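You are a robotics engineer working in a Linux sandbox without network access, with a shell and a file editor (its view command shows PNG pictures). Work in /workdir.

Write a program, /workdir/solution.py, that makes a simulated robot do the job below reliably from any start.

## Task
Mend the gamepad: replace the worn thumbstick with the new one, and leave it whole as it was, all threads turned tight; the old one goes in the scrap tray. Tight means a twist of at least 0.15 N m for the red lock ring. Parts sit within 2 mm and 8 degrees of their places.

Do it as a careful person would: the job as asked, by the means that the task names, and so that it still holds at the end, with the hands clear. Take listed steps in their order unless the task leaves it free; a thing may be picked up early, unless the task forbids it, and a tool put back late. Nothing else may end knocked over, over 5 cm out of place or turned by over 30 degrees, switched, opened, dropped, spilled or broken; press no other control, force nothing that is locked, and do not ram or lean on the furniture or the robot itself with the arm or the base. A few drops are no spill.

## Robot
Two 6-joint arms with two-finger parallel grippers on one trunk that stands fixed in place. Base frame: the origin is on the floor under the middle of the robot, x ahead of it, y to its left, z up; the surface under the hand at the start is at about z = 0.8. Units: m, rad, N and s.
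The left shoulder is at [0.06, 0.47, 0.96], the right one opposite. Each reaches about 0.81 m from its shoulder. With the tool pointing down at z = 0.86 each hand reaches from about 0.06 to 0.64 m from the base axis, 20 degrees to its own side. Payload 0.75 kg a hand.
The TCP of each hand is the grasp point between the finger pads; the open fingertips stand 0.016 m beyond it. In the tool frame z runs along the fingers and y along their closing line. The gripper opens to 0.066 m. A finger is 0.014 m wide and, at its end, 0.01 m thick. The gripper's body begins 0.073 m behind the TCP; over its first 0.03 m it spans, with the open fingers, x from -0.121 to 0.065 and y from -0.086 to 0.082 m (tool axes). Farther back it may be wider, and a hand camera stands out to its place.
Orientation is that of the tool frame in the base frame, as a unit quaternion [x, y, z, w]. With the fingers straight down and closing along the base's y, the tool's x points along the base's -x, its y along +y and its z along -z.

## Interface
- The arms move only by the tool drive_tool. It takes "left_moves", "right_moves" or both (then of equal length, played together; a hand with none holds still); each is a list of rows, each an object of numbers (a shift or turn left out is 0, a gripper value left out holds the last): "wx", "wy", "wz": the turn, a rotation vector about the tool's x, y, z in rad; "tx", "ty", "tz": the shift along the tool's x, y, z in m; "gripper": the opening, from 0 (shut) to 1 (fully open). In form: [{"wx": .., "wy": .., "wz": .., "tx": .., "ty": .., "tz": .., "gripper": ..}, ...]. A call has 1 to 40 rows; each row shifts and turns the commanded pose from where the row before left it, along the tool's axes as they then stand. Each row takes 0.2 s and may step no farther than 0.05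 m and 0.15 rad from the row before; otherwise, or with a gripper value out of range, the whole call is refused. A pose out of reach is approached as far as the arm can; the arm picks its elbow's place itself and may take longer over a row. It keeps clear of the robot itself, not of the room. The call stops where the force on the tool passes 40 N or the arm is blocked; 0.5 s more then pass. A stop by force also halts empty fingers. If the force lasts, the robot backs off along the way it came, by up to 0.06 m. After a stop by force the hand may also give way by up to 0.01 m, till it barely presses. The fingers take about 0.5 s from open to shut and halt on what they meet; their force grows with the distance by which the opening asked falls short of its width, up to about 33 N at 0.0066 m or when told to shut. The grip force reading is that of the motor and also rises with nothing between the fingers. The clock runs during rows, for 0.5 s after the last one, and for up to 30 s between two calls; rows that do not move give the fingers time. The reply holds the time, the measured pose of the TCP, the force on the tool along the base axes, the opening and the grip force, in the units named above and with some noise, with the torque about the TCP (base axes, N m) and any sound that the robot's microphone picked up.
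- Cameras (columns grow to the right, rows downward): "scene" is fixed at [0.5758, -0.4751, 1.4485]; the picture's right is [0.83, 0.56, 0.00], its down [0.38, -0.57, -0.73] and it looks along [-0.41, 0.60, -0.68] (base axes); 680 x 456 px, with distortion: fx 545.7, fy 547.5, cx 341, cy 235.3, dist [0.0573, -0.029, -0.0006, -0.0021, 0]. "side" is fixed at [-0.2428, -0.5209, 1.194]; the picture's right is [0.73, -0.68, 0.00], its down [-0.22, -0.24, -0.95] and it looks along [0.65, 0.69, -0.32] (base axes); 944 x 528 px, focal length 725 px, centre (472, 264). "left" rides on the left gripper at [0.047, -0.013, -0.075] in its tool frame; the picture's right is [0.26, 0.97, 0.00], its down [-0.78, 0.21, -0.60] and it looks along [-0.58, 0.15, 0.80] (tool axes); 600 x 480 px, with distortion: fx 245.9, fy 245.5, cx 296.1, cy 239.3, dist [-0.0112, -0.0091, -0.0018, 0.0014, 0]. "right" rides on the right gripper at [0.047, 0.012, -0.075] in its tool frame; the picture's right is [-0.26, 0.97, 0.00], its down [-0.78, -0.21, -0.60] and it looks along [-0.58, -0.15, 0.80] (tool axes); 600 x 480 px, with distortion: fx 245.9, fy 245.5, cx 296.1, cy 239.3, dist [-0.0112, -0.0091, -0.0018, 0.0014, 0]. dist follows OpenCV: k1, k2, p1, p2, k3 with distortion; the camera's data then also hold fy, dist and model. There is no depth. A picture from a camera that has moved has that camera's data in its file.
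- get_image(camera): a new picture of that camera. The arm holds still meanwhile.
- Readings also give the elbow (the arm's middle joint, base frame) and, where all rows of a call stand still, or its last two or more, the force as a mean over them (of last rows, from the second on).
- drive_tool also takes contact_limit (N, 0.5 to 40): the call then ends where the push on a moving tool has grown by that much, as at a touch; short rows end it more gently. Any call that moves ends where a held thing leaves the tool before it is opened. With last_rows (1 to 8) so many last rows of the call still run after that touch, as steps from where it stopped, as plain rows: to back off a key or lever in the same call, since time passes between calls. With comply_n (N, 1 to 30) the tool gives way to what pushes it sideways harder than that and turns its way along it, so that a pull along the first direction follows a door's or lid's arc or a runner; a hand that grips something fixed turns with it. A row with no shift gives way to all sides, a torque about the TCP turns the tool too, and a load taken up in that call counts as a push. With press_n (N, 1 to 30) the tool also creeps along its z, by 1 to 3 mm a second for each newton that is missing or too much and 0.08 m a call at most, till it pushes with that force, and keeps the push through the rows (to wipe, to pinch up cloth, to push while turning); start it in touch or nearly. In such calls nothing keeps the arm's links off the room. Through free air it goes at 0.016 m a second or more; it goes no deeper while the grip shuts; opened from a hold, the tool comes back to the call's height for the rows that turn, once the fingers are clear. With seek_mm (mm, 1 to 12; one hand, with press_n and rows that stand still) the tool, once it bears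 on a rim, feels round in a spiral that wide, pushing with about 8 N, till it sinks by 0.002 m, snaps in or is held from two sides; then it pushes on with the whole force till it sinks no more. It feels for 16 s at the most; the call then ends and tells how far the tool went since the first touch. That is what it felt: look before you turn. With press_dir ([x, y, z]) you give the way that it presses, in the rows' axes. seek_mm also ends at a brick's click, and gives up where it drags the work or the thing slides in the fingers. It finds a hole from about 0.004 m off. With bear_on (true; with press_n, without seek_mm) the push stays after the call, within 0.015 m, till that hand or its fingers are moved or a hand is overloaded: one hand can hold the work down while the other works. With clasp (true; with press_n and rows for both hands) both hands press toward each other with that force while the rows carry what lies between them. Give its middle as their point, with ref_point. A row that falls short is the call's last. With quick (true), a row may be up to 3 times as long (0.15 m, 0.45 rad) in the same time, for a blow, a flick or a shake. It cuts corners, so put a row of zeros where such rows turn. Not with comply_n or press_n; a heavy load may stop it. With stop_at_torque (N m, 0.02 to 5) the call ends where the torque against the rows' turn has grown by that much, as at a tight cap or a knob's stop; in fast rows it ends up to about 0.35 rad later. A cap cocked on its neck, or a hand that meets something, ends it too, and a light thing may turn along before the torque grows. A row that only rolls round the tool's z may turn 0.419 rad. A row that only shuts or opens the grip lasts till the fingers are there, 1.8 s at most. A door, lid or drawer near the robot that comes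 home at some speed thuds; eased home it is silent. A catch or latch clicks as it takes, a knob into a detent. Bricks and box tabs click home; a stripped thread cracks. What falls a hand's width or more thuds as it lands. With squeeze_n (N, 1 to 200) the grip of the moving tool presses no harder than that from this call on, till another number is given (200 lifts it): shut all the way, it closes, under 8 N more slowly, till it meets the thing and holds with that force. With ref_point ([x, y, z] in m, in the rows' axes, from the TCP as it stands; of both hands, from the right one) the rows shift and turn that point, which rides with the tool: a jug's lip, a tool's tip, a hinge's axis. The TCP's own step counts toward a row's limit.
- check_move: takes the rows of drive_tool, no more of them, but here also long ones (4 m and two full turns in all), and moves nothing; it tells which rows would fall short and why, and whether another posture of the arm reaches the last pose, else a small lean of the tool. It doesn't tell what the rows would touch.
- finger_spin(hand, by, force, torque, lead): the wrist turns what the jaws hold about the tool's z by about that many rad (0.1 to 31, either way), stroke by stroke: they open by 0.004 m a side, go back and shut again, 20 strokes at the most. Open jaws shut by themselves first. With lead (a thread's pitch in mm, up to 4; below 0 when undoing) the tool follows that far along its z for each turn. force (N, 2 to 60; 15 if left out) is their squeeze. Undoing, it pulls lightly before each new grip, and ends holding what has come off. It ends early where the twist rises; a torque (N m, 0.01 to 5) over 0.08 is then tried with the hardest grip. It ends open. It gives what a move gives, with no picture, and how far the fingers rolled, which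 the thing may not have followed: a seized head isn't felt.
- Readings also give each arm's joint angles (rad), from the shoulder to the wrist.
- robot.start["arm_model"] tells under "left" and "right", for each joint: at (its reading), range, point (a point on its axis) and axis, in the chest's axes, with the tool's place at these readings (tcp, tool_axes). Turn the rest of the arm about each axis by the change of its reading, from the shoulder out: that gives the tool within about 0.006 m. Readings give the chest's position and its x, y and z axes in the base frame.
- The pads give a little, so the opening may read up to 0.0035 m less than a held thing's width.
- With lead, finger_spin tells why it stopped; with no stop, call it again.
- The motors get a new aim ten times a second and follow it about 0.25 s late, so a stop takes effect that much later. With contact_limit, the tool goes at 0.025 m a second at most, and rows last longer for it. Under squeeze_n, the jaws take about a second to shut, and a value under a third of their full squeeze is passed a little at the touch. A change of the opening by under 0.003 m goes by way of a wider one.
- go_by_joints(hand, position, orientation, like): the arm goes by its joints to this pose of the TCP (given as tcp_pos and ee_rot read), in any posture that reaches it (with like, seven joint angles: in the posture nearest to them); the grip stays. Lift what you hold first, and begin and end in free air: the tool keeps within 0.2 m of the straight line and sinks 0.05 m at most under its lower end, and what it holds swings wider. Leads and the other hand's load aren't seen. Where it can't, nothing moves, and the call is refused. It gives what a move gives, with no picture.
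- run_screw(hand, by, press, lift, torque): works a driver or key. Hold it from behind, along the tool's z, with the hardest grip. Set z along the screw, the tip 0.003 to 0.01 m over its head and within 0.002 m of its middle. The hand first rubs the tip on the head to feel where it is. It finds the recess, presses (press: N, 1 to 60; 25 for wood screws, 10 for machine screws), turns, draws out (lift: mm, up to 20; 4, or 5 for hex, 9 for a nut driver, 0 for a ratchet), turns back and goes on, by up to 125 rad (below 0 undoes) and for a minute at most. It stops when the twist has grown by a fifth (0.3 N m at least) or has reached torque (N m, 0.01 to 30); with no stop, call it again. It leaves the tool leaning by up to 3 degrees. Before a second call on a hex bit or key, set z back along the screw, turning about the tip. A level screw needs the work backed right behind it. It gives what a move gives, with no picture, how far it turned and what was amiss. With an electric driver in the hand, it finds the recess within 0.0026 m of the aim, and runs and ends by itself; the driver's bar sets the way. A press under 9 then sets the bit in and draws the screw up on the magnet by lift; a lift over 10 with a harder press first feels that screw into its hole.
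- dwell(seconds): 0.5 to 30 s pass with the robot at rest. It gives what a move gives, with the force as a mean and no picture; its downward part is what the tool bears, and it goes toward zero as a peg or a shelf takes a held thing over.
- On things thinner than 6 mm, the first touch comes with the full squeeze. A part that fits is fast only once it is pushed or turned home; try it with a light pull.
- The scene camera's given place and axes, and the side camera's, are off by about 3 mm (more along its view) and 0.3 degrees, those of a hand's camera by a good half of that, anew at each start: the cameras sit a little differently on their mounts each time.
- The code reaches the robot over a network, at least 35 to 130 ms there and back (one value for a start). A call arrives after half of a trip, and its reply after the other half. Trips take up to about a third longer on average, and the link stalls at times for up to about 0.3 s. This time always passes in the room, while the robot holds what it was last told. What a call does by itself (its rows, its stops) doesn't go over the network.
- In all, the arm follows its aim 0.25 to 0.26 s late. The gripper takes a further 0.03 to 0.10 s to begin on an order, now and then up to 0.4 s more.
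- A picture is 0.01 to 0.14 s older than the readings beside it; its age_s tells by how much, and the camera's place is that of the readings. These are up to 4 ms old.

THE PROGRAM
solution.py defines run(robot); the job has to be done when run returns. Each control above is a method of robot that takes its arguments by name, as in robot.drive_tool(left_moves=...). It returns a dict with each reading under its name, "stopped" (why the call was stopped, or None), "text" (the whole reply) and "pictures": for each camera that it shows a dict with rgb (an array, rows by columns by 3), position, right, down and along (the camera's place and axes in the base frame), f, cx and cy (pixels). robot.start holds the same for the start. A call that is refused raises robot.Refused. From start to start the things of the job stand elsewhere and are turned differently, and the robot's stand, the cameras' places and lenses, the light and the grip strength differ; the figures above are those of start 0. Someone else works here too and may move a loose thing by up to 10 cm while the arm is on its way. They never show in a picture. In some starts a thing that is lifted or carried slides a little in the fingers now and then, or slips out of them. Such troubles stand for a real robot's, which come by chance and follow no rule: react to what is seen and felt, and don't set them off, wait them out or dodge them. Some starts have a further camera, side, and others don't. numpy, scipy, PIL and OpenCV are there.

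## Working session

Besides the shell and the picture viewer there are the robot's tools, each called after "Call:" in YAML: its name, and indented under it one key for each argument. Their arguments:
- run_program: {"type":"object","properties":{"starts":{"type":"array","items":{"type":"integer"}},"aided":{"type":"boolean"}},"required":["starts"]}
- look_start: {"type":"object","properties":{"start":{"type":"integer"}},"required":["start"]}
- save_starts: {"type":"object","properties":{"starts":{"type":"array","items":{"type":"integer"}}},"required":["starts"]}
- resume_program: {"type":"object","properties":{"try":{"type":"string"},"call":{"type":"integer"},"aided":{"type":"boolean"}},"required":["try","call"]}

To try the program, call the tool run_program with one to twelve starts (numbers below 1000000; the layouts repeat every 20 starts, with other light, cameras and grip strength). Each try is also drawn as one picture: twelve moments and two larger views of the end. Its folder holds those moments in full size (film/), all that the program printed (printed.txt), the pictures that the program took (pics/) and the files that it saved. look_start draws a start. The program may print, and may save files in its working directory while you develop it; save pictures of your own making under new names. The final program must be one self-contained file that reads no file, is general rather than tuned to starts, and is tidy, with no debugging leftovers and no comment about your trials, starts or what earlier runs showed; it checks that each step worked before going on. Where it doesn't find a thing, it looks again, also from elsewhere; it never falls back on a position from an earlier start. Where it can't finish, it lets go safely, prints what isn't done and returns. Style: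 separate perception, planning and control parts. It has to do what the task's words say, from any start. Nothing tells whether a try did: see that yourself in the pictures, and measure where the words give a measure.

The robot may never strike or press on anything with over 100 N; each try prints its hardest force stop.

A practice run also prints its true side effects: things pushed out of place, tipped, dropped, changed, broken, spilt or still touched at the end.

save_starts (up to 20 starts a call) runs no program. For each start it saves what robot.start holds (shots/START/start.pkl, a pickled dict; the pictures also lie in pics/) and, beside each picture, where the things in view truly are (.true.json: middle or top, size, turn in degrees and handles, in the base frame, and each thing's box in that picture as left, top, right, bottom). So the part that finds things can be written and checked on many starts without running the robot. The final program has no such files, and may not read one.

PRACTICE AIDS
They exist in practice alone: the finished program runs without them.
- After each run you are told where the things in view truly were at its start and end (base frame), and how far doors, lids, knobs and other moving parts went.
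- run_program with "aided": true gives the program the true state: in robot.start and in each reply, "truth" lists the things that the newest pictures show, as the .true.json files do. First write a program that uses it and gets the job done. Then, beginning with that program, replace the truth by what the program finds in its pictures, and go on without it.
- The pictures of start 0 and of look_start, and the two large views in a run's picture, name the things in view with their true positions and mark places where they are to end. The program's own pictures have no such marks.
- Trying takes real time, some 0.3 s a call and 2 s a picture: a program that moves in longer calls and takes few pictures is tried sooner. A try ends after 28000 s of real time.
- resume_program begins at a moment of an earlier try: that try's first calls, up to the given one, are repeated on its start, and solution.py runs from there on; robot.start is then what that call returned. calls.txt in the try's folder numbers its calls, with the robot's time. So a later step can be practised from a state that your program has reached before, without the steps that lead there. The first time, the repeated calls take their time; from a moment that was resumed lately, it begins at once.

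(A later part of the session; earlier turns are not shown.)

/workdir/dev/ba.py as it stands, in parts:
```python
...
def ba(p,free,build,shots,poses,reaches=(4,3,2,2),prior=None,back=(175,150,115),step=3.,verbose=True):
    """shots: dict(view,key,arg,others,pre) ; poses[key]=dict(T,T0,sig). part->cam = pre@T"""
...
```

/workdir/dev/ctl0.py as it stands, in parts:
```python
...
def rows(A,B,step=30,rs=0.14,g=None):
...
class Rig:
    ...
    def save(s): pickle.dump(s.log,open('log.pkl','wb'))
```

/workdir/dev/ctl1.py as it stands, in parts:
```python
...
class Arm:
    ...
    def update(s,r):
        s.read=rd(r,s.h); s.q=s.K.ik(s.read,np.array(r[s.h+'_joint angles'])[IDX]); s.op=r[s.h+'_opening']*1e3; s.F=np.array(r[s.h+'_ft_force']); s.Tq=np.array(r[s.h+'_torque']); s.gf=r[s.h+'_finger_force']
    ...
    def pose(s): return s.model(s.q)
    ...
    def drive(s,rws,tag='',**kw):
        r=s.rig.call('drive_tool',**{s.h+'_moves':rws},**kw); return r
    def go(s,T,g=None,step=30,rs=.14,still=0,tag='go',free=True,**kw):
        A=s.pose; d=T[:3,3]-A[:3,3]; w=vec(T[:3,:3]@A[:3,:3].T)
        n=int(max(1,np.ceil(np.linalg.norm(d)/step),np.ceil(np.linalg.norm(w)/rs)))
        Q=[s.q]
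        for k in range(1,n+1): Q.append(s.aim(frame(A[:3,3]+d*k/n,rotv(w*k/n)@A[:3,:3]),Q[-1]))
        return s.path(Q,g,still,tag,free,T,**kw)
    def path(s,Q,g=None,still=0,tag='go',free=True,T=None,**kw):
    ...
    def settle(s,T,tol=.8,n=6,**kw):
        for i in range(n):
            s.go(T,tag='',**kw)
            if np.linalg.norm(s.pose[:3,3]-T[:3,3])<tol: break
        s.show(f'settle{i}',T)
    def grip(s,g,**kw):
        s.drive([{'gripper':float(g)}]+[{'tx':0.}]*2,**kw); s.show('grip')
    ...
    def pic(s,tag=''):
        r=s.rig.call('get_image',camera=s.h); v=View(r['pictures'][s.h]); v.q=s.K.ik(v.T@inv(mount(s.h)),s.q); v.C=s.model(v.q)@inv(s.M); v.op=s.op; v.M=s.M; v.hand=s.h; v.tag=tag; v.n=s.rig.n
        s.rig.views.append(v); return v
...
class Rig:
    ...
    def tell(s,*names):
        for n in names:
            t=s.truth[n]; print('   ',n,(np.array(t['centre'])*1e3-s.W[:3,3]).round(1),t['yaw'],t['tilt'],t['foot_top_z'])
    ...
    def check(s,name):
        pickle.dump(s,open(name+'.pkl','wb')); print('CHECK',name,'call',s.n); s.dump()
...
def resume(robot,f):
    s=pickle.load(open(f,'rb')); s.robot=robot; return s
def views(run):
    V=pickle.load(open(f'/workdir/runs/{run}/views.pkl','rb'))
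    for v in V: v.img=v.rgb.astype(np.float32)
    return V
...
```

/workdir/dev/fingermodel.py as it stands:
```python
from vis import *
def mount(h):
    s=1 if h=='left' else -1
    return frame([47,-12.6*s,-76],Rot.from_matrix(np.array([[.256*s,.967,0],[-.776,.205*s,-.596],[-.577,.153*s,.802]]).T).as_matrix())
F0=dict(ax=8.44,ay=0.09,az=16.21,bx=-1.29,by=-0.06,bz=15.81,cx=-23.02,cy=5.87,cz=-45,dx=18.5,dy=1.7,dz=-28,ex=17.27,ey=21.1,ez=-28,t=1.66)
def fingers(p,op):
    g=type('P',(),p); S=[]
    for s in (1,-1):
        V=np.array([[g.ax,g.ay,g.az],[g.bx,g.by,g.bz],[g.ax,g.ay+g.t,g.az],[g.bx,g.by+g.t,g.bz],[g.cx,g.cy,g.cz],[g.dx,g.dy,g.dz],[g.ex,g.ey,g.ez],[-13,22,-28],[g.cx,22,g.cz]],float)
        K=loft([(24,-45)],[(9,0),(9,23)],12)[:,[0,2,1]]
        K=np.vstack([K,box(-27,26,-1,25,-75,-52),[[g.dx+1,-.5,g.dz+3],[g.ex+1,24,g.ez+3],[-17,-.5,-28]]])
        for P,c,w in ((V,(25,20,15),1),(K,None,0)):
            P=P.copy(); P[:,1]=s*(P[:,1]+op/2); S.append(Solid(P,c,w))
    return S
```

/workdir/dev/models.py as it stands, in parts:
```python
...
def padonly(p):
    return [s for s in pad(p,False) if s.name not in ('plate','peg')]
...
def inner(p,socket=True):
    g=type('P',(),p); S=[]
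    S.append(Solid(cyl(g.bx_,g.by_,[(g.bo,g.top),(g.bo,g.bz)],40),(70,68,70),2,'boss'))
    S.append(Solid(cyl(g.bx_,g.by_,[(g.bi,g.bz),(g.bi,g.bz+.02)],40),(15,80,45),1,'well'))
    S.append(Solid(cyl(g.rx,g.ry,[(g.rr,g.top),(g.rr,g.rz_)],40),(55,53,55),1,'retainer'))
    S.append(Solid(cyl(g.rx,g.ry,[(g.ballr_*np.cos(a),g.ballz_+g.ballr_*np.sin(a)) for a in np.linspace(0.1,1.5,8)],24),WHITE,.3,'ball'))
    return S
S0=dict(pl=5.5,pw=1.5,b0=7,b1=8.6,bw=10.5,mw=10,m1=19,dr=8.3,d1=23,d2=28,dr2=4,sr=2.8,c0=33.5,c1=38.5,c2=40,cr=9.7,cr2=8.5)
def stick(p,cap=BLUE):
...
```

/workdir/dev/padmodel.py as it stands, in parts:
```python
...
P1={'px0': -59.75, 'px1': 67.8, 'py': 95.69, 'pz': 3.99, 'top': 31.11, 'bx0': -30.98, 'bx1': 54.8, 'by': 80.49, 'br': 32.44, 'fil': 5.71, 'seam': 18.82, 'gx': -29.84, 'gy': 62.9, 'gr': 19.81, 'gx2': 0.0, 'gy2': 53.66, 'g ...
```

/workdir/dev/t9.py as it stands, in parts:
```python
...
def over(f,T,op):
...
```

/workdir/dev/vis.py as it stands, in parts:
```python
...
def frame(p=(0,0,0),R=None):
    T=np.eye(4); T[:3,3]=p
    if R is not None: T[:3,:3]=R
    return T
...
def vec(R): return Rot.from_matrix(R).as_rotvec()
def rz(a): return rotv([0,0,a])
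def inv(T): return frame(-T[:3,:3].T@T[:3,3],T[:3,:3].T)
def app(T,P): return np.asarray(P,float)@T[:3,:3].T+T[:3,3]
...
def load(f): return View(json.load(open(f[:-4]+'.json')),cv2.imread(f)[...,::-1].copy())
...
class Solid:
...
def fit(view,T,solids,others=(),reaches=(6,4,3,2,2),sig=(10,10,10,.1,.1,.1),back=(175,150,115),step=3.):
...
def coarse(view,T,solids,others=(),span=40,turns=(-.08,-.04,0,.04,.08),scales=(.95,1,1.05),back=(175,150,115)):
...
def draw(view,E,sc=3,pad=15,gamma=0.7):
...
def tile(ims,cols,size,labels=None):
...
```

```bash
cd /workdir/dev; cat > t12.py <<'E'
from ctl1 import *
V=views('014_start0')
print([(v.n,v.tag) for v in V])
A=[v for v in V if v.tag=='new side']
ims=[]
for v in A:
    ims.append(v.rgb[100:380,150:450])
save('../pics/a.png',tile(ims,4,(450,420)))
B=[v for v in V if v.tag in('newheld','ins','atnew')]
ims=[v.rgb[130:400,150:450] for v in B[:3]+B[9:]]
save('../pics/b.png',tile(ims,4,(450,405)))
E
python t12.py
```

```text
[(226, 'atnew'), (228, 'newheld'), (230, 'newheld'), (235, 'new side'), (236, 'newheld'), (238, 'new side'), (239, 'newheld'), (241, 'new side'), (242, 'newheld'), (244, 'new side'), (245, 'newheld'), (247, 'new side'), (248, 'newheld'), (250, 'new side'), (251, 'newheld'), (253, 'new side'), (254, 'newheld'), (263, 'newheld'), (267, 'ins'), (270, 'ins'), (273, 'ins'), (277, 'ins'), (280, 'ins')]
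```

View /workdir/pics/a.png

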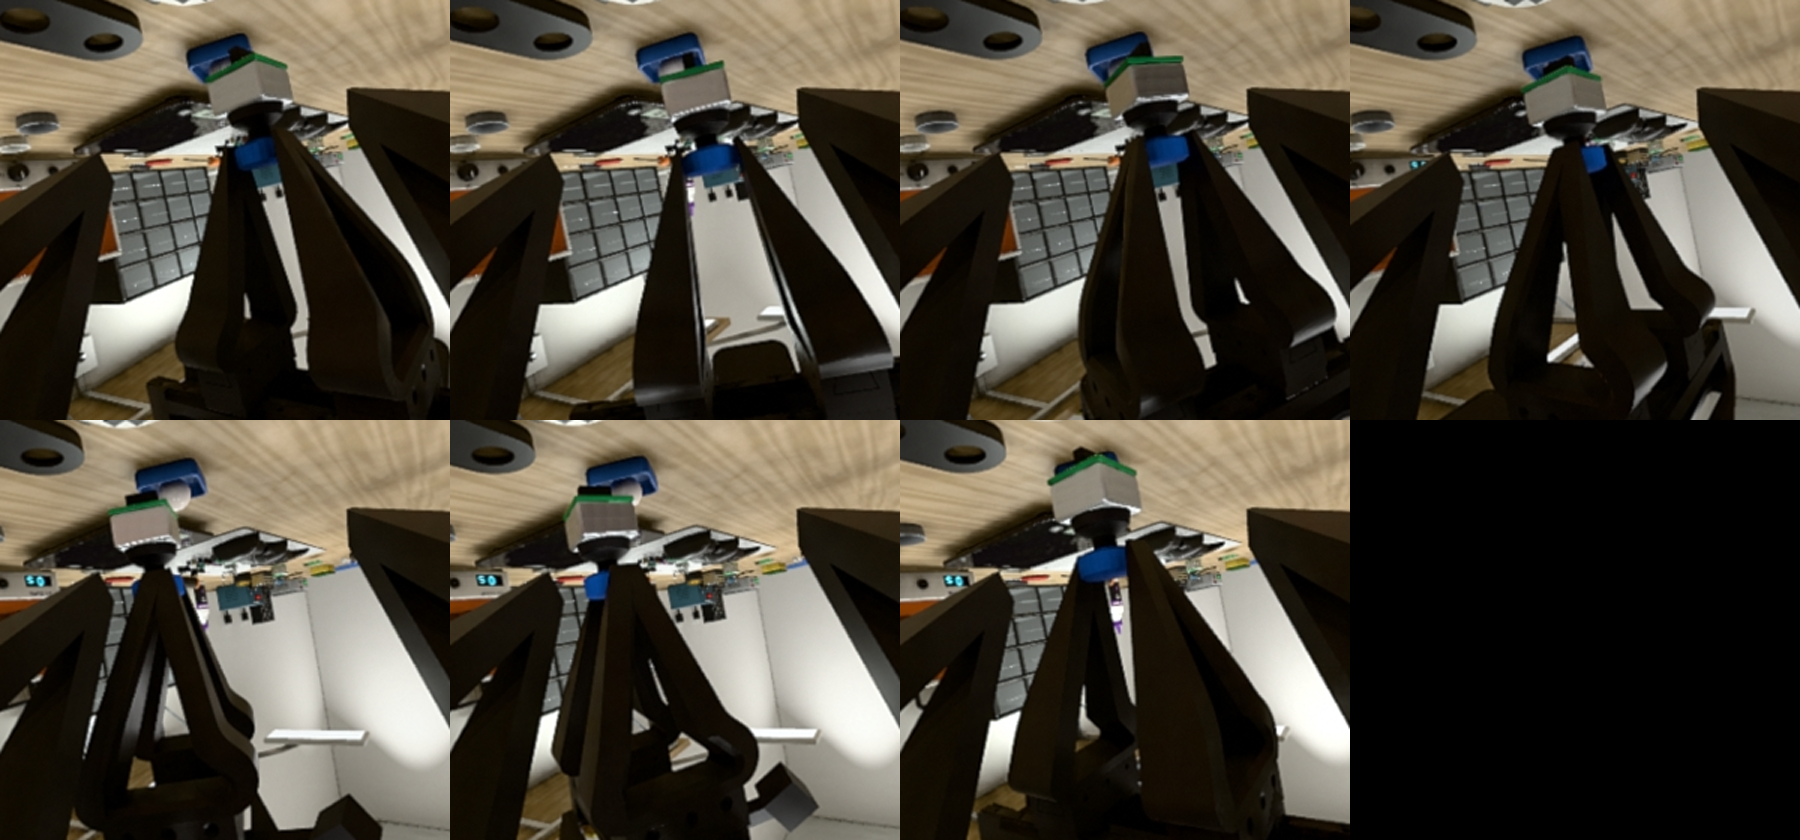

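View /workdir/pics/b.png

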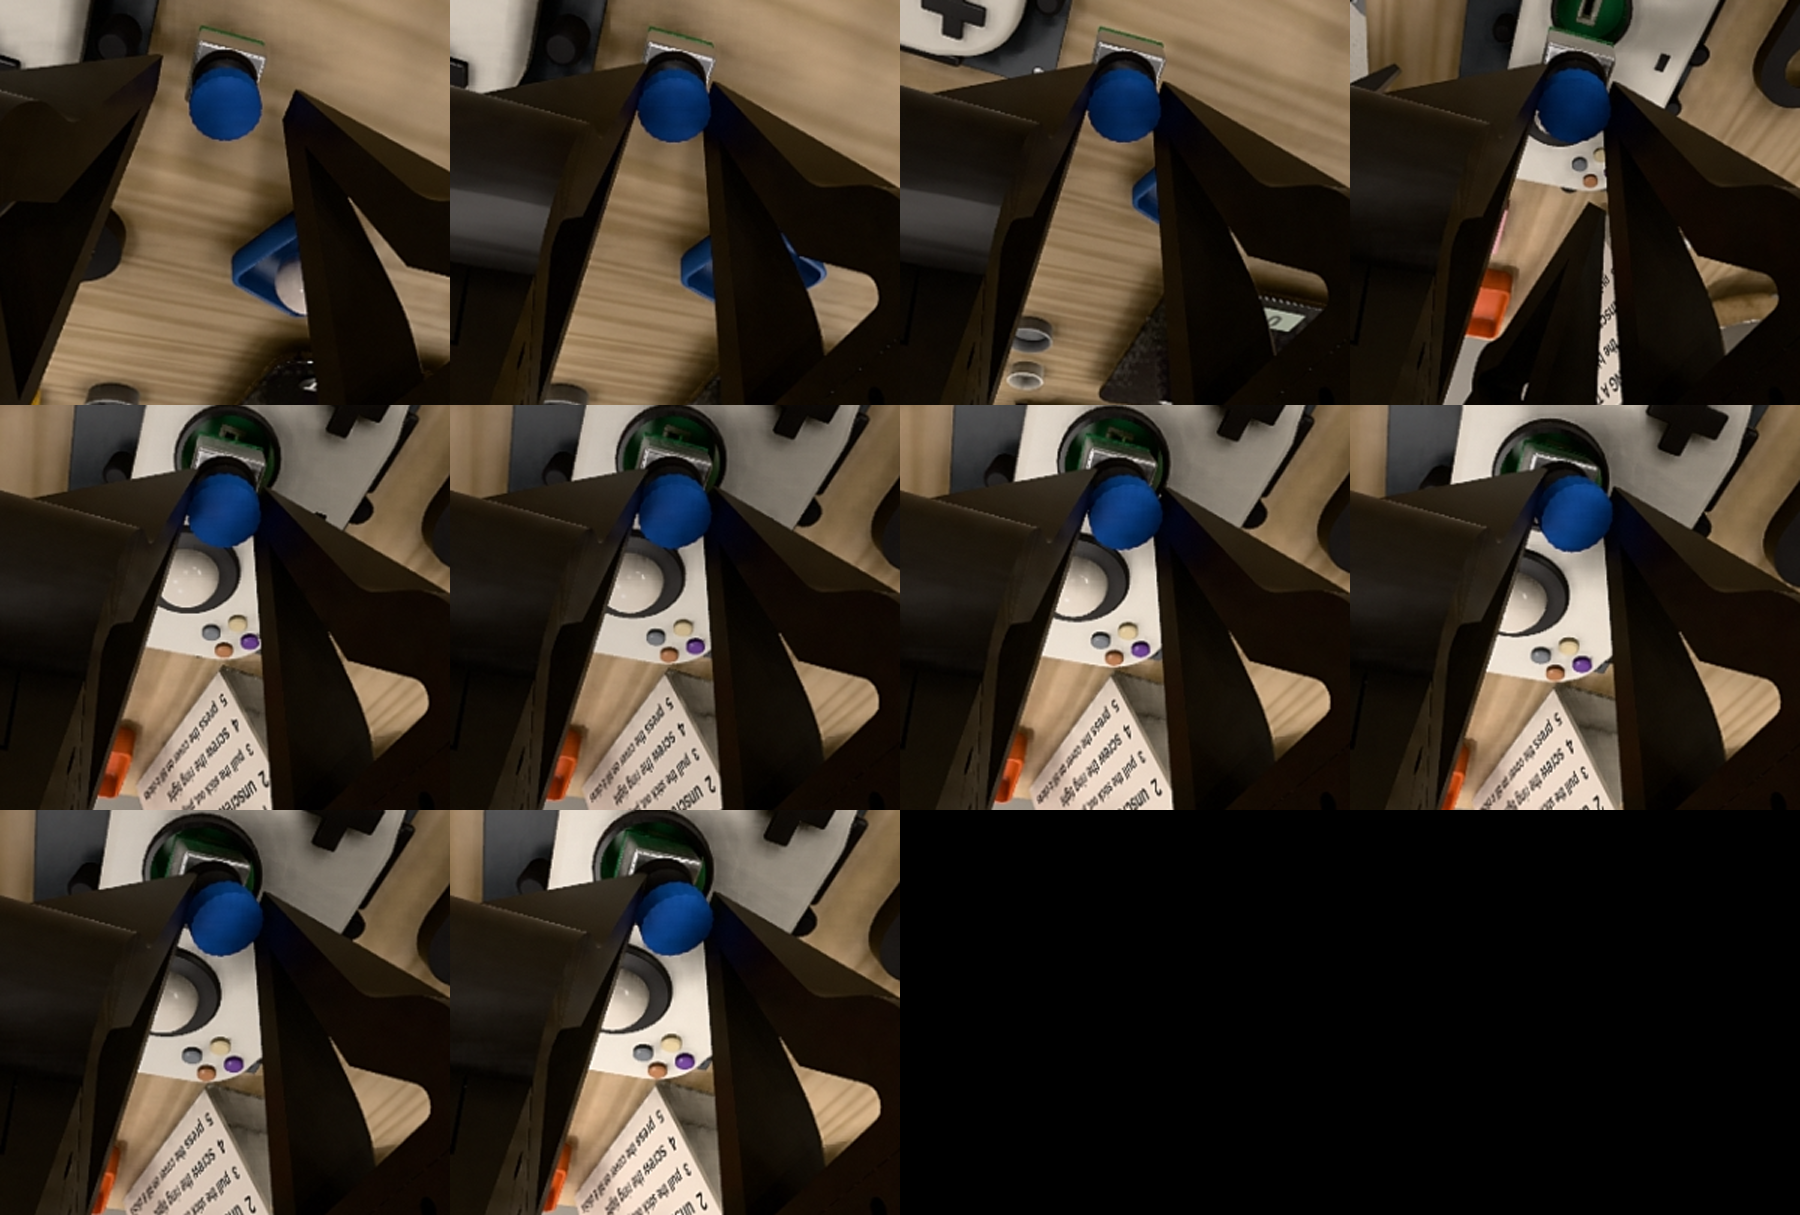

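```bash
cd /workdir/dev; cat > t13.py <<'E'
from ctl1 import *
from models import *
from ba import ba
R=pickle.load(open('../runs/014_start0/in.pkl','rb')); W=R.W; L=R.arms['left']
V=views('014_start0'); side=[v for v in V if v.tag=='new side']; own={v.n:v for v in V if v.tag=='newheld'}
G=frame([3,0,45.4],np.diag([1,-1,-1.]))   # stick in tool
P=dict(S0); shots=[]; poses={}
for k,v in enumerate(side):
    o=own[v.n+1]; Tl=o.C@o.M; T=inv(v.C)@Tl@G
    oth=[(v.M,fingers(F0,v.op))]
    S=stick(P); 
    F=[Solid(app(inv(G),s.pts),s.colour,s.weight) for s in fingers(F0,o.op)]
    T,sc=coarse(v,T,S+F,oth,span=16,turns=(-.04,0,.04),scales=(.96,1,1.04))
    T,q,E=fit(v,T,S+F,oth,step=1.5); print(k,q,(inv(Tl)@v.C@T)[:3,3])
    poses[k]=dict(T=T,T0=T,sig=[20]*3+[.1]*3); shots.append(dict(view=v,key=k,others=oth,arg='f'))
def build(p,a):
    if a=='f':
        Gp=frame([p['gx'],p['gy'],p['gz']],np.diag([1,-1,-1.]))
        return stick(p)+[Solid(app(inv(Gp),s.pts),s.colour,s.weight) for s in fingers(F0,18.0)]
    return stick(p)
P.update(gx=3,gy=0,gz=45.4)
V3=[v for v in views('013_start0') if v.tag in('new',)]+[V[0]]
for k,v in enumerate(V3):
    T=inv(v.C)@frame([384,216,800],rz(np.radians(3))); oth=[(v.M,fingers(F0,v.op))]
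    T,sc=coarse(v,T,stick(P),oth,span=16,turns=(0,),scales=(1,)); T,q,E=fit(v,T,stick(P),oth,step=1.5,sig=[3]*3+[.03]*3); print(k,q,(v.C@T)[:3,3])
    poses[k+10]=dict(T=T,T0=T,sig=[1.5]*3+[.02]*3); shots.append(dict(view=v,key=k+10,others=oth))
o=own[230]; T=o.M@G; poses['own']=dict(T=T,T0=T,sig=[1]*3+[.02]*3)
for n in (228,230,236,239): shots.append(dict(view=own[n],key='own',arg='f'))
P=ba(P,list(S0)+['gx','gy','gz'],build,shots,poses,reaches=(4,3,3,2,2,2),step=1.5)
print(P); print((inv(o.M)@poses['own']['T']))
ims=[]
for s in shots:
    E=s['E']; m=E['solid']<6; E={k:v[m] for k,v in E.items()}; ims.append(draw(s['view'],E,6,8))
save('../pics/a.png',tile(ims[:15],5,(380,480)))
E
python t13.py
```

```text
0 0.6163066805502947 [ 7.618  4.114 42.551]
1 0.6908457568166984 [ 8.013 -0.025 43.205]
2 0.6070778046386193 [ 7.674 -2.8   42.541]
3 0.4664496467370938 [ 7.1   -5.844 42.918]
4 0.6502929109049025 [ 2.997 -6.116 42.838]
5 0.7053259102365347 [-0.251 -8.046 42.136]
6 0.6125654381922534 [-3.58  -4.737 41.815]
0 0.6334793177970537 [384.138 215.591 798.047]
1 0.5096976695091812 [385.016 215.302 798.366]
2 0.5132373459927999 [385.025 215.561 797.973]
3 0.6649594472814158 [384.868 216.184 799.073]
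4 0.6099234920259842 [385.089 216.474 798.564]
5 0.717949084267472 [384.814 216.322 798.91 ]
6 0.6968960897200819 [382.618 215.895 798.383]
7 0.6763873317081247 [385.212 217.555 798.781]
reach 4 n 5261 inl 0.722 med 0.222
reach 3 n 5227 inl 0.795 med 0.202
reach 3 n 5218 inl 0.807 med 0.197
reach 2 n 5220 inl 0.811 med 0.183
reach 2 n 5212 inl 0.81 med 0.18
reach 2 n 5213 inl 0.809 med 0.177
{'pl': (5.64, 0.19), 'pw': (1.89, 0.13), 'b0': (7.47, 0.14), 'b1': (9.67, 0.16), 'bw': (10.33, 0.07), 'mw': (9.98, 0.09), 'm1': (21.41, 0.17), 'dr': (9.76, 0.05), 'd1': (23.46, 0.3), 'd2': (28.63, 0.82), 'dr2': (3.38, 0.99), 'sr': (3.86, 0.18), 'c0': (33.3, 0.2), 'c1': (39.38, 0.22), 'c2': (39.94, 0.26), 'cr': (9.4, 0.05), 'cr2': (8.71, 0.64), 'gx': (0.92, 0.07), 'gy': (0.15, 0.06), 'gz': (47.58, 0.18)}
{'pl': 5.64, 'pw': 1.893, 'b0': 7.468, 'b1': 9.672, 'bw': 10.327, 'mw': 9.982, 'm1': 21.412, 'dr': 9.759, 'd1': 23.463, 'd2': 28.633, 'dr2': 3.381, 'sr': 3.856, 'c0': 33.301, 'c1': 39.383, 'c2': 39.937, 'cr': 9.404, 'cr2': 8.706, 'gx': 0.918, 'gy': 0.148, 'gz': 47.58}
[[ 1.     0.002 -0.003  1.519]
 [ 0.002 -1.     0.004 -0.242]
 [-0.003 -0.004 -1.    46.097]
 [ 0.     0.     0.     1.   ]]
```

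View /workdir/pics/a.png

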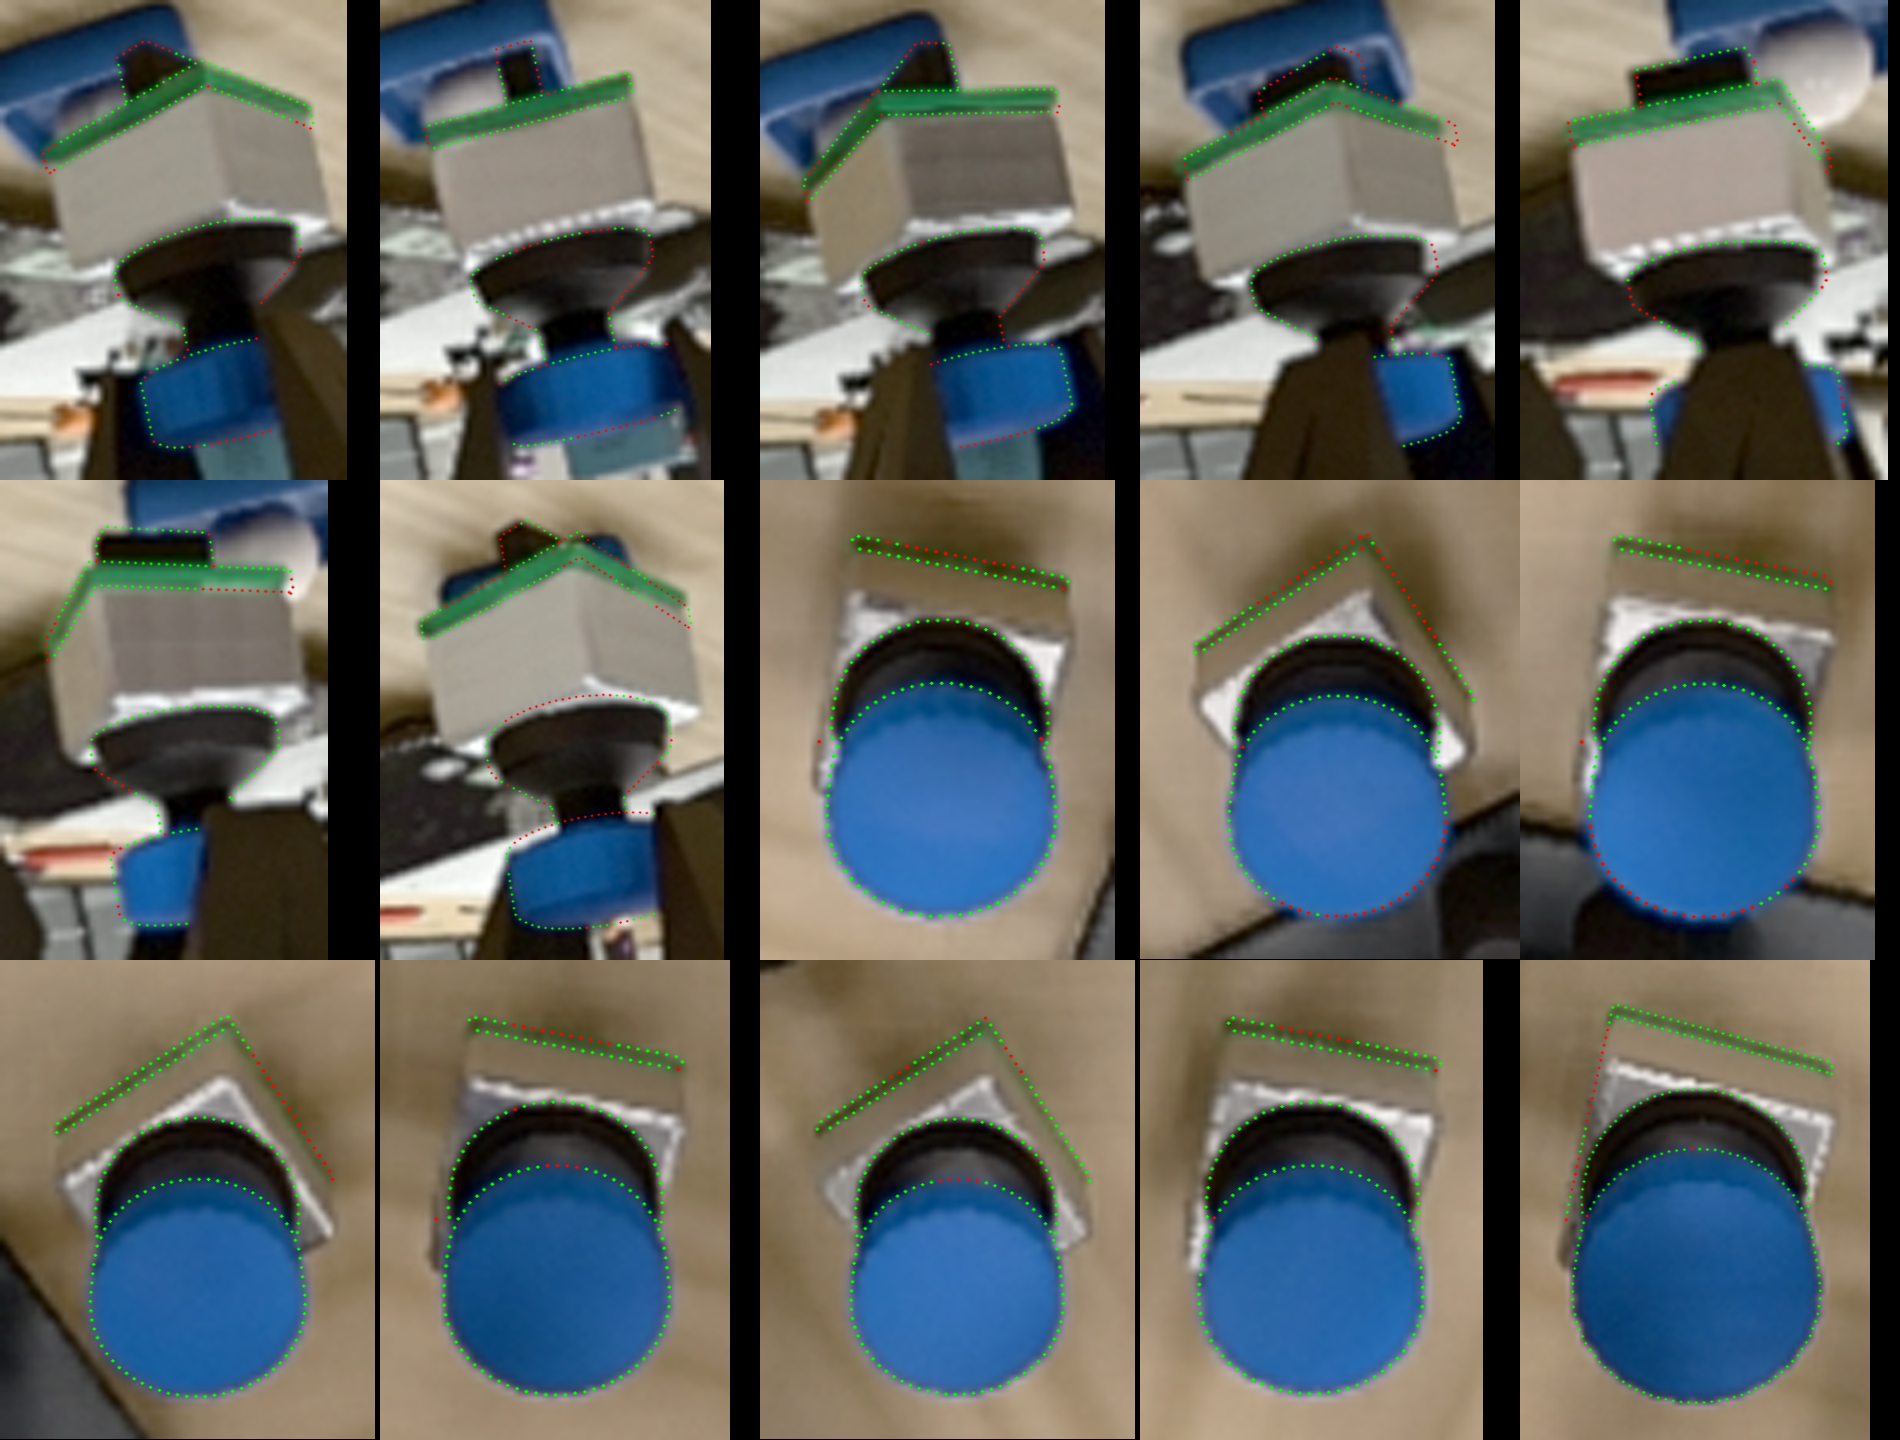

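```bash
cd /workdir; cat >> dev/models.py <<'E'
S1={'pl': 5.64, 'pw': 1.89, 'b0': 7.5, 'b1': 9.6, 'bw': 10.35, 'mw': 10, 'm1': 21.4, 'dr': 9.76, 'd1': 23.5, 'd2': 28.6, 'dr2': 3.6, 'sr': 3.8, 'c0': 33.3, 'c1': 39.4, 'c2': 40, 'cr': 9.42, 'cr2': 8.7}
I1=pickle.load(open('/workdir/dev/inner.pkl','rb'))[0]
E
cat > solution.py <<'E'
import sys; sys.path.insert(0,'/workdir/dev')
from plan0 import *
def run(robot):
    R=resume(robot,'/workdir/runs/014_start0/over.pkl'); L=R.arms['left']; o=R.W[:3,3]
    c=o+[-.7,24.8,0]
    G=lambda p,z,yaw: mk(p+[0,0,z],yaw)@frame([-3,0,0])
    L.go(G(c,100,-87))
    def jm(*qs):
        rws=[]; C=L.cmd
        for q in qs:
            N=L.K.fk(q); rws+=rows(C,N); C=N
        L.drive(rws); L.cmd=C; L.qc=q.copy()
    base=L.qc.copy(); q0=L.q.copy(); print(q0)
    # all joints together, slow ramps
    sg=np.array([1,1,-1,1,1,1.]); log=[]
    for d in list(range(0,30,2))+list(range(30,-30,-2))+list(range(-30,1,2)):
        jm(base+sg*d*1e-3); log.append((d,(L.q-q0)*1e3*sg))
    for j in range(6): print('j',j+1,' '.join(f'{l[1][j]:.0f}' for l in log))
    print('cmd',' '.join(f'{l[0]}' for l in log))
    rng=np.random.default_rng(0)
    for amp,n in ((20,1),(30,1),(30,3),(30,8),(45,2)):
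        E=[];P=[]
        for k in range(8):
            t=base+rng.uniform(-4,4,6)*1e-3; b=t-sg*amp*1e-3
            jm(b,b,b,*[b+(t-b)*(i+1)/n for i in range(n)]); E.append((t-L.q)*1e3); P.append(L.K.fk(L.q)[:3,3]-L.K.fk(t)[:3,3])
        print(amp,n,'lag',np.mean(E,0).round(1),'sd',np.std(E,0).round(1),'pos sd',np.std(P,0).round(2))
E
```

```text
(no output)
```

Call:
resume_program:
  try: "014_start0"
  call: 263
  aided: true

```text
start 0: the program ran to its end; ended at 428 s after 102 calls; force stops 0; side effects: pad stick is still touched; picture: runs/015_start0/film.png
truly, at the start (base frame, m): new thumbstick middle [0.384, 0.216, 0.82], turned 3.0 degrees; red lock ring middle [0.363, 0.121, 0.835], turned -90.0 degrees; black oval cover middle [0.363, 0.095, 0.837], turned -90.0 degrees; worn thumbstick middle [0.363, 0.121, 0.836], turned -90.0 degrees; pad scrap top [0.332, -0.153, 0.804], turned -90.0 degrees; spare part block middle [0.325, -0.057, 0.806], turned -90.0 degrees; scrap tray middle [0.332, -0.153, 0.811], turned -90.0 degrees; white gamepad middle [0.367, 0.095, 0.826], turned -90.0 degrees; repair card middle [0.444, -0.117, 0.85], turned -97.0 degrees; white trackball middle [0.47, 0.285, 0.818], turned -114.0 degrees; blue parts tray middle [0.47, 0.285, 0.808], turned -114.0 degrees; kitchen scale tare button middle [0.564, 0.335, 0.819], slid to -0.0 (shut 0.0, open 0.002); grey resin ball cup middle [0.67, 0.22, 0.806], turned -90.0 degrees; steel parts dish middle [0.6, -0.13, 0.821], turned -90.0 degrees; kitchen scale middle [0.65, 0.39, 0.809], turned -90.0 degrees; cell tester key middle [0.688, 0.092, 0.818], slid to -0.0 (shut 0.0, open 0.002)
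truly, at the end (base frame, m): new thumbstick middle [0.365, 0.117, 0.885], turned -98.0 degrees; red lock ring middle [0.271, 0.134, 0.804], turned -53.0 degrees; black oval cover middle [0.489, 0.147, 0.806], turned -90.0 degrees; worn thumbstick middle [0.325, -0.139, 0.814], turned -65.0 degrees; pad scrap top [0.333, -0.154, 0.804], turned -90.0 degrees; white gamepad middle [0.366, 0.094, 0.826], turned -91.0 degrees; spare part block middle [0.325, -0.057, 0.806], turned -90.0 degrees; scrap tray middle [0.333, -0.154, 0.811], turned -90.0 degrees; white trackball middle [0.47, 0.285, 0.818], turned -114.0 degrees; repair card middle [0.444, -0.117, 0.85], turned -97.0 degrees; blue parts tray middle [0.47, 0.285, 0.808], turned -114.0 degrees; kitchen scale tare button middle [0.564, 0.335, 0.819], slid to -0.0 (shut 0.0, open 0.002); cell tester key middle [0.688, 0.092, 0.818], slid to -0.0 (shut 0.0, open 0.002); grey resin ball cup middle [0.67, 0.22, 0.806], turned -90.0 degrees; white battery cell middle [0.679, 0.0, 0.807], turned -90.0 degrees; steel parts dish middle [0.6, -0.13, 0.821], turned -90.0 degrees
truly, parts that move: kitchen scale tare button slides from 0 (shut) to 2 (open) mm: -0 at the start, -0 to -0 on the way, -0 at the end; cell tester key slides from 0 (shut) to 2 (open) mm: -0 at the start, -0 to -0 on the way, -0 at the end; sprung contact slides from 0 (shut) to 5 (open) mm: -0 at the start, -0 to -0 on the way, -0 at the end
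264 l go [-1.3 21.6 98.7] ('err', [-0.7, -0.2, -1.3], [0.1, -0.2, 0.1]) lag [ -3 -19 -13   7   2  -7] F [ 1.5 -1.1 -4.4] [-0.18 -0.09  0.02] op 17.6 19.2  
[ 0.83   0.437  1.495  0.079  1.212 -0.658]
j 1 0 2 1 2 6 7 7 9 12 13 14 15 19 23 24 27 27 27 24 24 23 20 18 13 12 11 8 6 1 -0 0 -1 -2 -6 -7 -8 -10 -15 -16 -17 -17 -22 -25 -25 -27 -30 -30 -30 -30 -28 -23 -23 -21 -21 -18 -13 -10 -8 -8 -7 -5
j 2 -2 -2 -2 -3 -3 -2 -2 -4 -2 -3 -3 -2 -3 -1 5 5 5 5 6 6 6 5 7 5 5 4 5 5 3 3 3 -4 -5 -6 -6 -10 -11 -11 -13 -15 -16 -17 -17 -20 -27 -28 -30 -30 -29 -30 -30 -30 -30 -30 -28 -29 -29 -29 -28 -27 -28
j 3 -1 -1 9 8 8 11 12 17 19 18 26 28 27 29 36 35 35 35 37 35 35 31 33 29 28 24 24 21 17 16 16 5 5 4 4 -0 -2 -1 -1 -3 -4 -4 -5 -5 -15 -17 -19 -19 -16 -17 -15 -14 -12 -8 -6 -7 -4 -2 1 1 -1
j 4 -0 -0 2 4 4 12 12 12 12 14 21 22 22 23 28 30 30 30 30 27 27 25 23 23 20 17 16 16 14 12 2 3 3 1 1 -6 -6 -3 -12 -13 -15 -13 -13 -23 -24 -24 -24 -24 -23 -23 -23 -21 -11 -11 -11 -11 -11 -11 -3 -3 -3
j 5 1 1 12 10 10 12 13 18 19 17 28 27 26 28 39 35 35 35 36 29 29 25 25 21 21 19 17 14 12 11 10 1 2 -0 1 -7 -7 -4 -10 -13 -13 -12 -13 -12 -22 -23 -25 -25 -14 -16 -14 -14 -8 -8 -5 -6 -1 0 1 1 -1
j 6 0 2 -1 -1 2 3 3 6 10 10 11 9 11 15 16 17 17 17 14 15 13 11 9 6 4 7 3 2 -3 -4 -5 -10 -10 -13 -14 -16 -18 -24 -25 -25 -25 -29 -31 -33 -35 -38 -36 -36 -38 -35 -31 -31 -29 -28 -30 -24 -14 -12 -12 -12 -11
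cmd 0 2 4 6 8 10 12 14 16 18 20 22 24 26 28 30 28 26 24 22 20 18 16 14 12 10 8 6 4 2 0 -2 -4 -6 -8 -10 -12 -14 -16 -18 -20 -22 -24 -26 -28 -30 -28 -26 -24 -22 -20 -18 -16 -14 -12 -10 -8 -6 -4 -2 0
20 1 lag [ -1.1   2.7 -10.3   8.7  -0.2   5.3] sd [1.7 1.7 2.4 2.3 3.2 2.2] pos sd [0.48 0.36 1.16]
30 1 lag [-1.6  5.3 -7.5  8.9 -3.9  6.1] sd [2.1 1.5 2.5 2.5 2.  3.4] pos sd [0.68 0.7  0.36]
30 3 lag [  1.    8.3 -14.7   7.1   1.    7.7] sd [1.3 2.5 3.3 2.1 3.3 2.3] pos sd [0.51 0.39 0.46]
30 8 lag [  2.6   6.6 -10.5   4.4  -2.4   8.1] sd [1.1 1.9 3.4 2.  4.3 2.5] pos sd [0.45 0.43 0.38]
45 2 lag [  1.    6.7 -10.2   5.2  -3.5   6. ] sd [1.1 1.6 3.5 1.3 3.6 2.8] pos sd [0.58 0.35 0.73]
```

```bash
cd /workdir; cat > solution.py <<'E'
import sys; sys.path.insert(0,'/workdir/dev')
from plan0 import *
def run(robot):
    R=resume(robot,'/workdir/runs/014_start0/over.pkl'); L=R.arms['left']; o=R.W[:3,3]
    c=o+[-.7,24.8,0]
    G=lambda p,z,yaw: mk(p+[0,0,z],yaw)@frame([-3,0,0])
    L.go(G(c,140,-87)); L.go(G(c,125,-87))
    rad=c-[60,470,0]; rad[2]=0; rad/=np.linalg.norm(rad); tan=np.cross([0,0,1],rad); B=np.array([rad,tan,[0,0,1]])
    def seq(name,steps):
        P0=L.read; out=[]; tot=np.zeros(3)
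        for d in steps:
            N=frame(np.array(d)@B)@L.cmd; L.drive(rows(L.cmd,N)); L.cmd=N; tot+=d
            out.append(np.r_[tot,B@(L.read[:3,3]-P0[:3,3]),B@vec(L.read[:3,:3]@P0[:3,:3].T)*1e3])
        out=np.array(out); print(name)
        for k,n in enumerate(['cr','ct','cz','r','t','z','wr','wt','wz']):
            if k>2 or np.abs(out[:,k]).max()>0: print('  ',n,' '.join(f'{x:.1f}' if k<6 else f'{x:.0f}' for x in out[:,k]))
    seq('down',[(0,0,-1.)]*20)
    seq('tan',[(0,.4,0)]*12+[(0,-.4,0)]*20)
    seq('rad',[(.4,0,0)]*16+[(-.4,0,0)]*24)
E
```

```text
(no output)
```

Call:
resume_program:
  try: "014_start0"
  call: 263
  aided: true

```text
start 0: the program ran to its end; ended at 379 s after 94 calls; force stops 0; side effects: pad stick is still touched; picture: runs/016_start0/film.png
truly, at the start (base frame, m): new thumbstick middle [0.384, 0.216, 0.82], turned 3.0 degrees; red lock ring middle [0.363, 0.121, 0.835], turned -90.0 degrees; black oval cover middle [0.363, 0.095, 0.837], turned -90.0 degrees; worn thumbstick middle [0.363, 0.121, 0.836], turned -90.0 degrees; pad scrap top [0.332, -0.153, 0.804], turned -90.0 degrees; spare part block middle [0.325, -0.057, 0.806], turned -90.0 degrees; scrap tray middle [0.332, -0.153, 0.811], turned -90.0 degrees; white gamepad middle [0.367, 0.095, 0.826], turned -90.0 degrees; repair card middle [0.444, -0.117, 0.85], turned -97.0 degrees; white trackball middle [0.47, 0.285, 0.818], turned -114.0 degrees; blue parts tray middle [0.47, 0.285, 0.808], turned -114.0 degrees; kitchen scale tare button middle [0.564, 0.335, 0.819], slid to -0.0 (shut 0.0, open 0.002); grey resin ball cup middle [0.67, 0.22, 0.806], turned -90.0 degrees; steel parts dish middle [0.6, -0.13, 0.821],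 turned -90.0 degrees; kitchen scale middle [0.65, 0.39, 0.809], turned -90.0 degrees; cell tester key middle [0.688, 0.092, 0.818], slid to -0.0 (shut 0.0, open 0.002)
truly, at the end (base frame, m): new thumbstick middle [0.357, 0.119, 0.866], turned -100.0 degrees; red lock ring middle [0.271, 0.134, 0.804], turned -53.0 degrees; black oval cover middle [0.489, 0.147, 0.806], turned -90.0 degrees; worn thumbstick middle [0.325, -0.139, 0.814], turned -65.0 degrees; pad scrap top [0.333, -0.154, 0.804], turned -90.0 degrees; white gamepad middle [0.366, 0.094, 0.826], turned -91.0 degrees; spare part block middle [0.325, -0.057, 0.806], turned -90.0 degrees; scrap tray middle [0.333, -0.154, 0.811], turned -90.0 degrees; white trackball middle [0.47, 0.285, 0.818], turned -114.0 degrees; repair card middle [0.444, -0.117, 0.85], turned -97.0 degrees; blue parts tray middle [0.47, 0.285, 0.808], turned -114.0 degrees; kitchen scale tare button middle [0.564, 0.335, 0.819], slid to -0.0 (shut 0.0, open 0.002); cell tester key middle [0.688, 0.092, 0.818], slid to -0.0 (shut 0.0, open 0.002); grey resin ball cup middle [0.67, 0.22, 0.806], turned -90.0 degrees; white battery cell middle [0.679, 0.0, 0.807], turned -90.0 degrees; steel parts dish middle [0.6, -0.13, 0.821], turned -90.0 degrees
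truly, parts that move: kitchen scale tare button slides from 0 (shut) to 2 (open) mm: -0 at the start, -0 to -0 on the way, -0 at the end; cell tester key slides from 0 (shut) to 2 (open) mm: -0 at the start, -0 to -0 on the way, -0 at the end
 -5.0 -6.0 -7.0 -8.0 -9.0 -10.0 -11.0 -12.0 -13.0 -14.0 -15.0 -16.0 -17.0 -18.0 -19.0 -20.0
   r -0.5 -0.7 -0.6 -0.4 -0.5 -0.1 0.8 0.6 1.5 0.9 1.4 1.3 0.9 1.1 0.6 1.0 0.2 0.4 0.9 1.2
   t -0.4 -1.0 -1.0 -1.0 -1.2 -0.9 -0.9 -0.9 -0.9 0.1 0.2 0.2 0.3 0.1 0.3 0.2 0.4 0.7 0.4 0.3
   z -2.5 -3.6 -4.1 -4.6 -5.2 -5.9 -7.0 -8.6 -9.6 -11.0 -11.2 -12.4 -13.5 -14.9 -16.3 -16.6 -18.1 -18.7 -19.9 -21.2
   wr -4 -9 -9 -9 -9 -9 -8 -9 -8 -7 -8 -8 -8 -9 -9 -9 -9 -9 -9 -9
   wt 1 5 5 5 5 5 3 5 3 5 3 3 3 5 5 5 5 5 5 5
   wz -4 -4 -4 -4 -4 -4 -4 -4 -4 -4 -4 -4 -4 -4 -4 -4 -2 -2 -2 -2
tan
   ct 0.4 0.8 1.2 1.6 2.0 2.4 2.8 3.2 3.6 4.0 4.4 4.8 4.4 4.0 3.6 3.2 2.8 2.4 2.0 1.6 1.2 0.8 0.4 0.0 -0.4 -0.8 -1.2 -1.6 -2.0 -2.4 -2.8 -3.2
   r 0.0 -0.1 -0.2 -0.3 -0.3 -0.4 -0.5 -0.1 -0.2 -0.2 -0.4 -0.4 -0.5 -0.9 -0.9 -0.9 -0.9 -0.9 -0.6 -0.7 -0.8 -1.0 -1.1 -1.1 -0.9 -1.0 -1.0 -1.2 -1.3 -1.3 -1.2 -1.2
   t 0.0 -0.0 -0.1 -0.0 0.8 0.9 1.5 1.7 1.8 2.3 2.3 2.9 2.9 3.0 2.9 2.9 2.9 2.9 3.0 3.0 2.5 2.2 2.1 2.1 1.2 1.1 1.1 0.5 0.0 -0.1 -0.7 -1.2
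   z -0.2 -0.5 -0.8 -0.9 -1.1 -1.2 -1.3 -1.4 -1.5 -1.6 -1.7 -1.9 -2.0 -2.0 -2.2 -2.2 -2.3 -2.4 -3.0 -3.1 -3.2 -3.3 -3.4 -3.4 -3.5 -3.5 -3.5 -3.6 -3.6 -3.7 -3.7 -3.7
   wr 0 -0 -0 -0 -0 -0 -0 -0 -0 -0 -0 -0 -0 -0 -0 -1 -1 -1 -0 -0 -1 -1 -1 -1 -1 -1 -1 -1 -0 -1 -1 -1
   wt 0 -0 -0 -0 -0 -0 -0 2 2 2 2 2 2 2 2 4 4 4 2 2 4 4 4 4 4 4 4 4 4 4 6 6
   wz 0 -3 -3 -3 -3 -3 -3 -3 -3 -3 -3 -3 -3 -3 -3 -3 -3 -3 -3 -3 -3 -3 -3 -3 -3 -3 -3 -3 -0 -3 -0 -0
rad
   cr 0.4 0.8 1.2 1.6 2.0 2.4 2.8 3.2 3.6 4.0 4.4 4.8 5.2 5.6 6.0 6.4 6.0 5.6 5.2 4.8 4.4 4.0 3.6 3.2 2.8 2.4 2.0 1.6 1.2 0.8 0.4 0.0 -0.4 -0.8 -1.2 -1.6 -2.0 -2.4 -2.8 -3.2
   r 0.0 0.0 0.0 0.1 0.0 0.3 0.7 1.1 1.6 2.2 2.8 3.4 3.6 3.7 4.0 4.1 4.2 4.3 4.4 4.4 4.4 4.4 4.2 4.2 3.2 2.7 2.6 2.5 2.1 1.5 0.7 0.6 -0.4 -0.5 -0.6 -1.5 -1.5 -3.0 -3.0 -3.1
   t 0.0 0.0 -0.1 -0.1 -0.1 -0.3 -0.2 -0.1 -0.5 -0.5 -0.3 -0.3 -0.4 -0.5 -0.4 -0.5 -0.5 -0.5 -0.5 -0.5 -0.6 -0.6 -0.6 -0.6 -0.7 -0.7 -0.7 -0.7 -0.6 -0.8 -0.9 -0.9 -0.9 -0.9 -1.0 -1.2 -1.2 -1.1 -1.1 -1.1
   z 0.0 -0.1 -0.1 -0.1 0.0 0.7 1.0 1.5 0.9 1.4 1.6 1.3 1.5 1.6 1.0 1.1 1.1 1.1 1.2 1.1 1.1 1.0 0.9 0.8 -0.5 -1.3 -1.4 -1.4 -2.0 -2.6 -3.4 -3.5 -4.9 -4.9 -4.9 -6.3 -6.2 -7.1 -7.1 -7.0
   wr 0 0 0 0 0 0 0 0 0 0 0 0 0 0 0 0 0 0 0 0 0 0 0 0 -0 -0 -0 -0 -1 -1 1 1 -1 -1 -1 -2 -2 -2 -2 -2
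   wt 0 0 0 0 0 0 0 0 0 0 0 0 0 0 0 0 0 0 -2 0 0 0 0 0 4 4 4 4 6 8 10 10 12 12 12 14 14 18 18 18
   wz 0 0 0 0 0 0 0 0 0 0 0 0 0 0 0 0 0 0 0 0 0 0 0 0 -0 -0 -0 -0 -0 -0 -0 -0 -1 -1 -1 -1 -1 -1 -1 -1
```

```bash
cd /workdir; cat >> dev/ctl1.py <<'E'
from models import *
STICK=stick(S1); OPEN=padonly(P1)+inner(dict(P1,**I1))
FLIP=np.diag([1,-1,-1.])
def yawof(T): return np.degrees(np.arctan2(T[1,0],T[0,0]))
def show(n,T): print('   ',n,T[:3,3].round(2),np.degrees(vec(T[:3,:3])).round(1))
E
cat > solution.py <<'E'
import sys; sys.path.insert(0,'/workdir/dev')
from plan0 import *
def run(robot):
    R=resume(robot,'/workdir/runs/013_start0/looked.pkl'); L=R.arms['left']; Rt=R.arms['right']; o=R.W[:3,3]
    S=frame([384,216,800],rz(np.radians(3)))
    G=frame([3.5,0,34],FLIP)      # stick in tool
    L.go(frame([0,0,45])@S@inv(G),g=.55); L.settle(frame([0,0,25])@S@inv(G))
    v=L.pic('hover'); oth=[(v.M,fingers(F0,v.op))]
    T,sc=coarse(v,inv(v.C)@S,STICK,oth,span=16,turns=(0,),scales=(1,)); T,q,E=fit(v,T,STICK,oth,step=1.5,sig=[3,3,1]+[.02,.02,.1]); show(q,v.C@T)
    S=frame((v.C@T)[:3,3],rz(np.radians(yawof(v.C@T))))
    L.go(S@inv(G),step=4); v=L.pic('at'); T,q,E=fit(v,inv(v.C)@S,STICK,oth,step=1.5,sig=[3,3,1]+[.02,.02,.1]); show(q,inv(v.M)@T@frame(R=FLIP))
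    L.grip(0,squeeze_n=200); R.tell('new thumbstick')
    def held(v,G):
        T,q,E=fit(v,v.M@G,STICK,[(v.M,fingers(F0,v.op))],step=1.5,sig=[2,.5,1]+[.02,.03,.05]); G=inv(v.M)@T; show(f'held {q:.2f}',G@frame(R=FLIP)); return G
    G=held(L.pic('held'),inv(v.M)@T)
    L.go(frame([0,0,55])@S@inv(G),step=8); G=held(L.pic('held'),G); R.tell('new thumbstick')
    Pd=R.W.copy(); seat=frame([0,26,16],rz(np.radians(-90)))
    def aim(h): return Pd@frame([0,0,h])@seat@inv(G)
    L.go(aim(40)); 
    for h in (25,19,15,14):
        L.go(aim(h),step=3); v=L.pic('ins'); G=held(v,G)
        T,q,E=fit(v,inv(v.C)@Pd,OPEN,[(v.M,fingers(F0,v.op)),(v.M@G,STICK)],step=2); Pd=v.C@T; show(f'pad {q:.2f}',inv(R.W)@Pd); show('stick in seat',inv(Pd@seat)@v.C@v.M@G); R.tell('new thumbstick')
    R.Pd=Pd; R.G=G; R.check('over')
    for h in (10,7,4,2,0,-2,-4,-6,-9,-12,-15):
        r=L.go(aim(h),step=2,free=False,tag=f'h{h}'); show('stick in seat',inv(Pd@seat)@L.pose@G)
        if h in (10,0) or 'heard' in r: L.pic('ins'); R.tell('new thumbstick')
        if 'heard' in r: break
    R.check('in')
E
```

```text
(no output)
```

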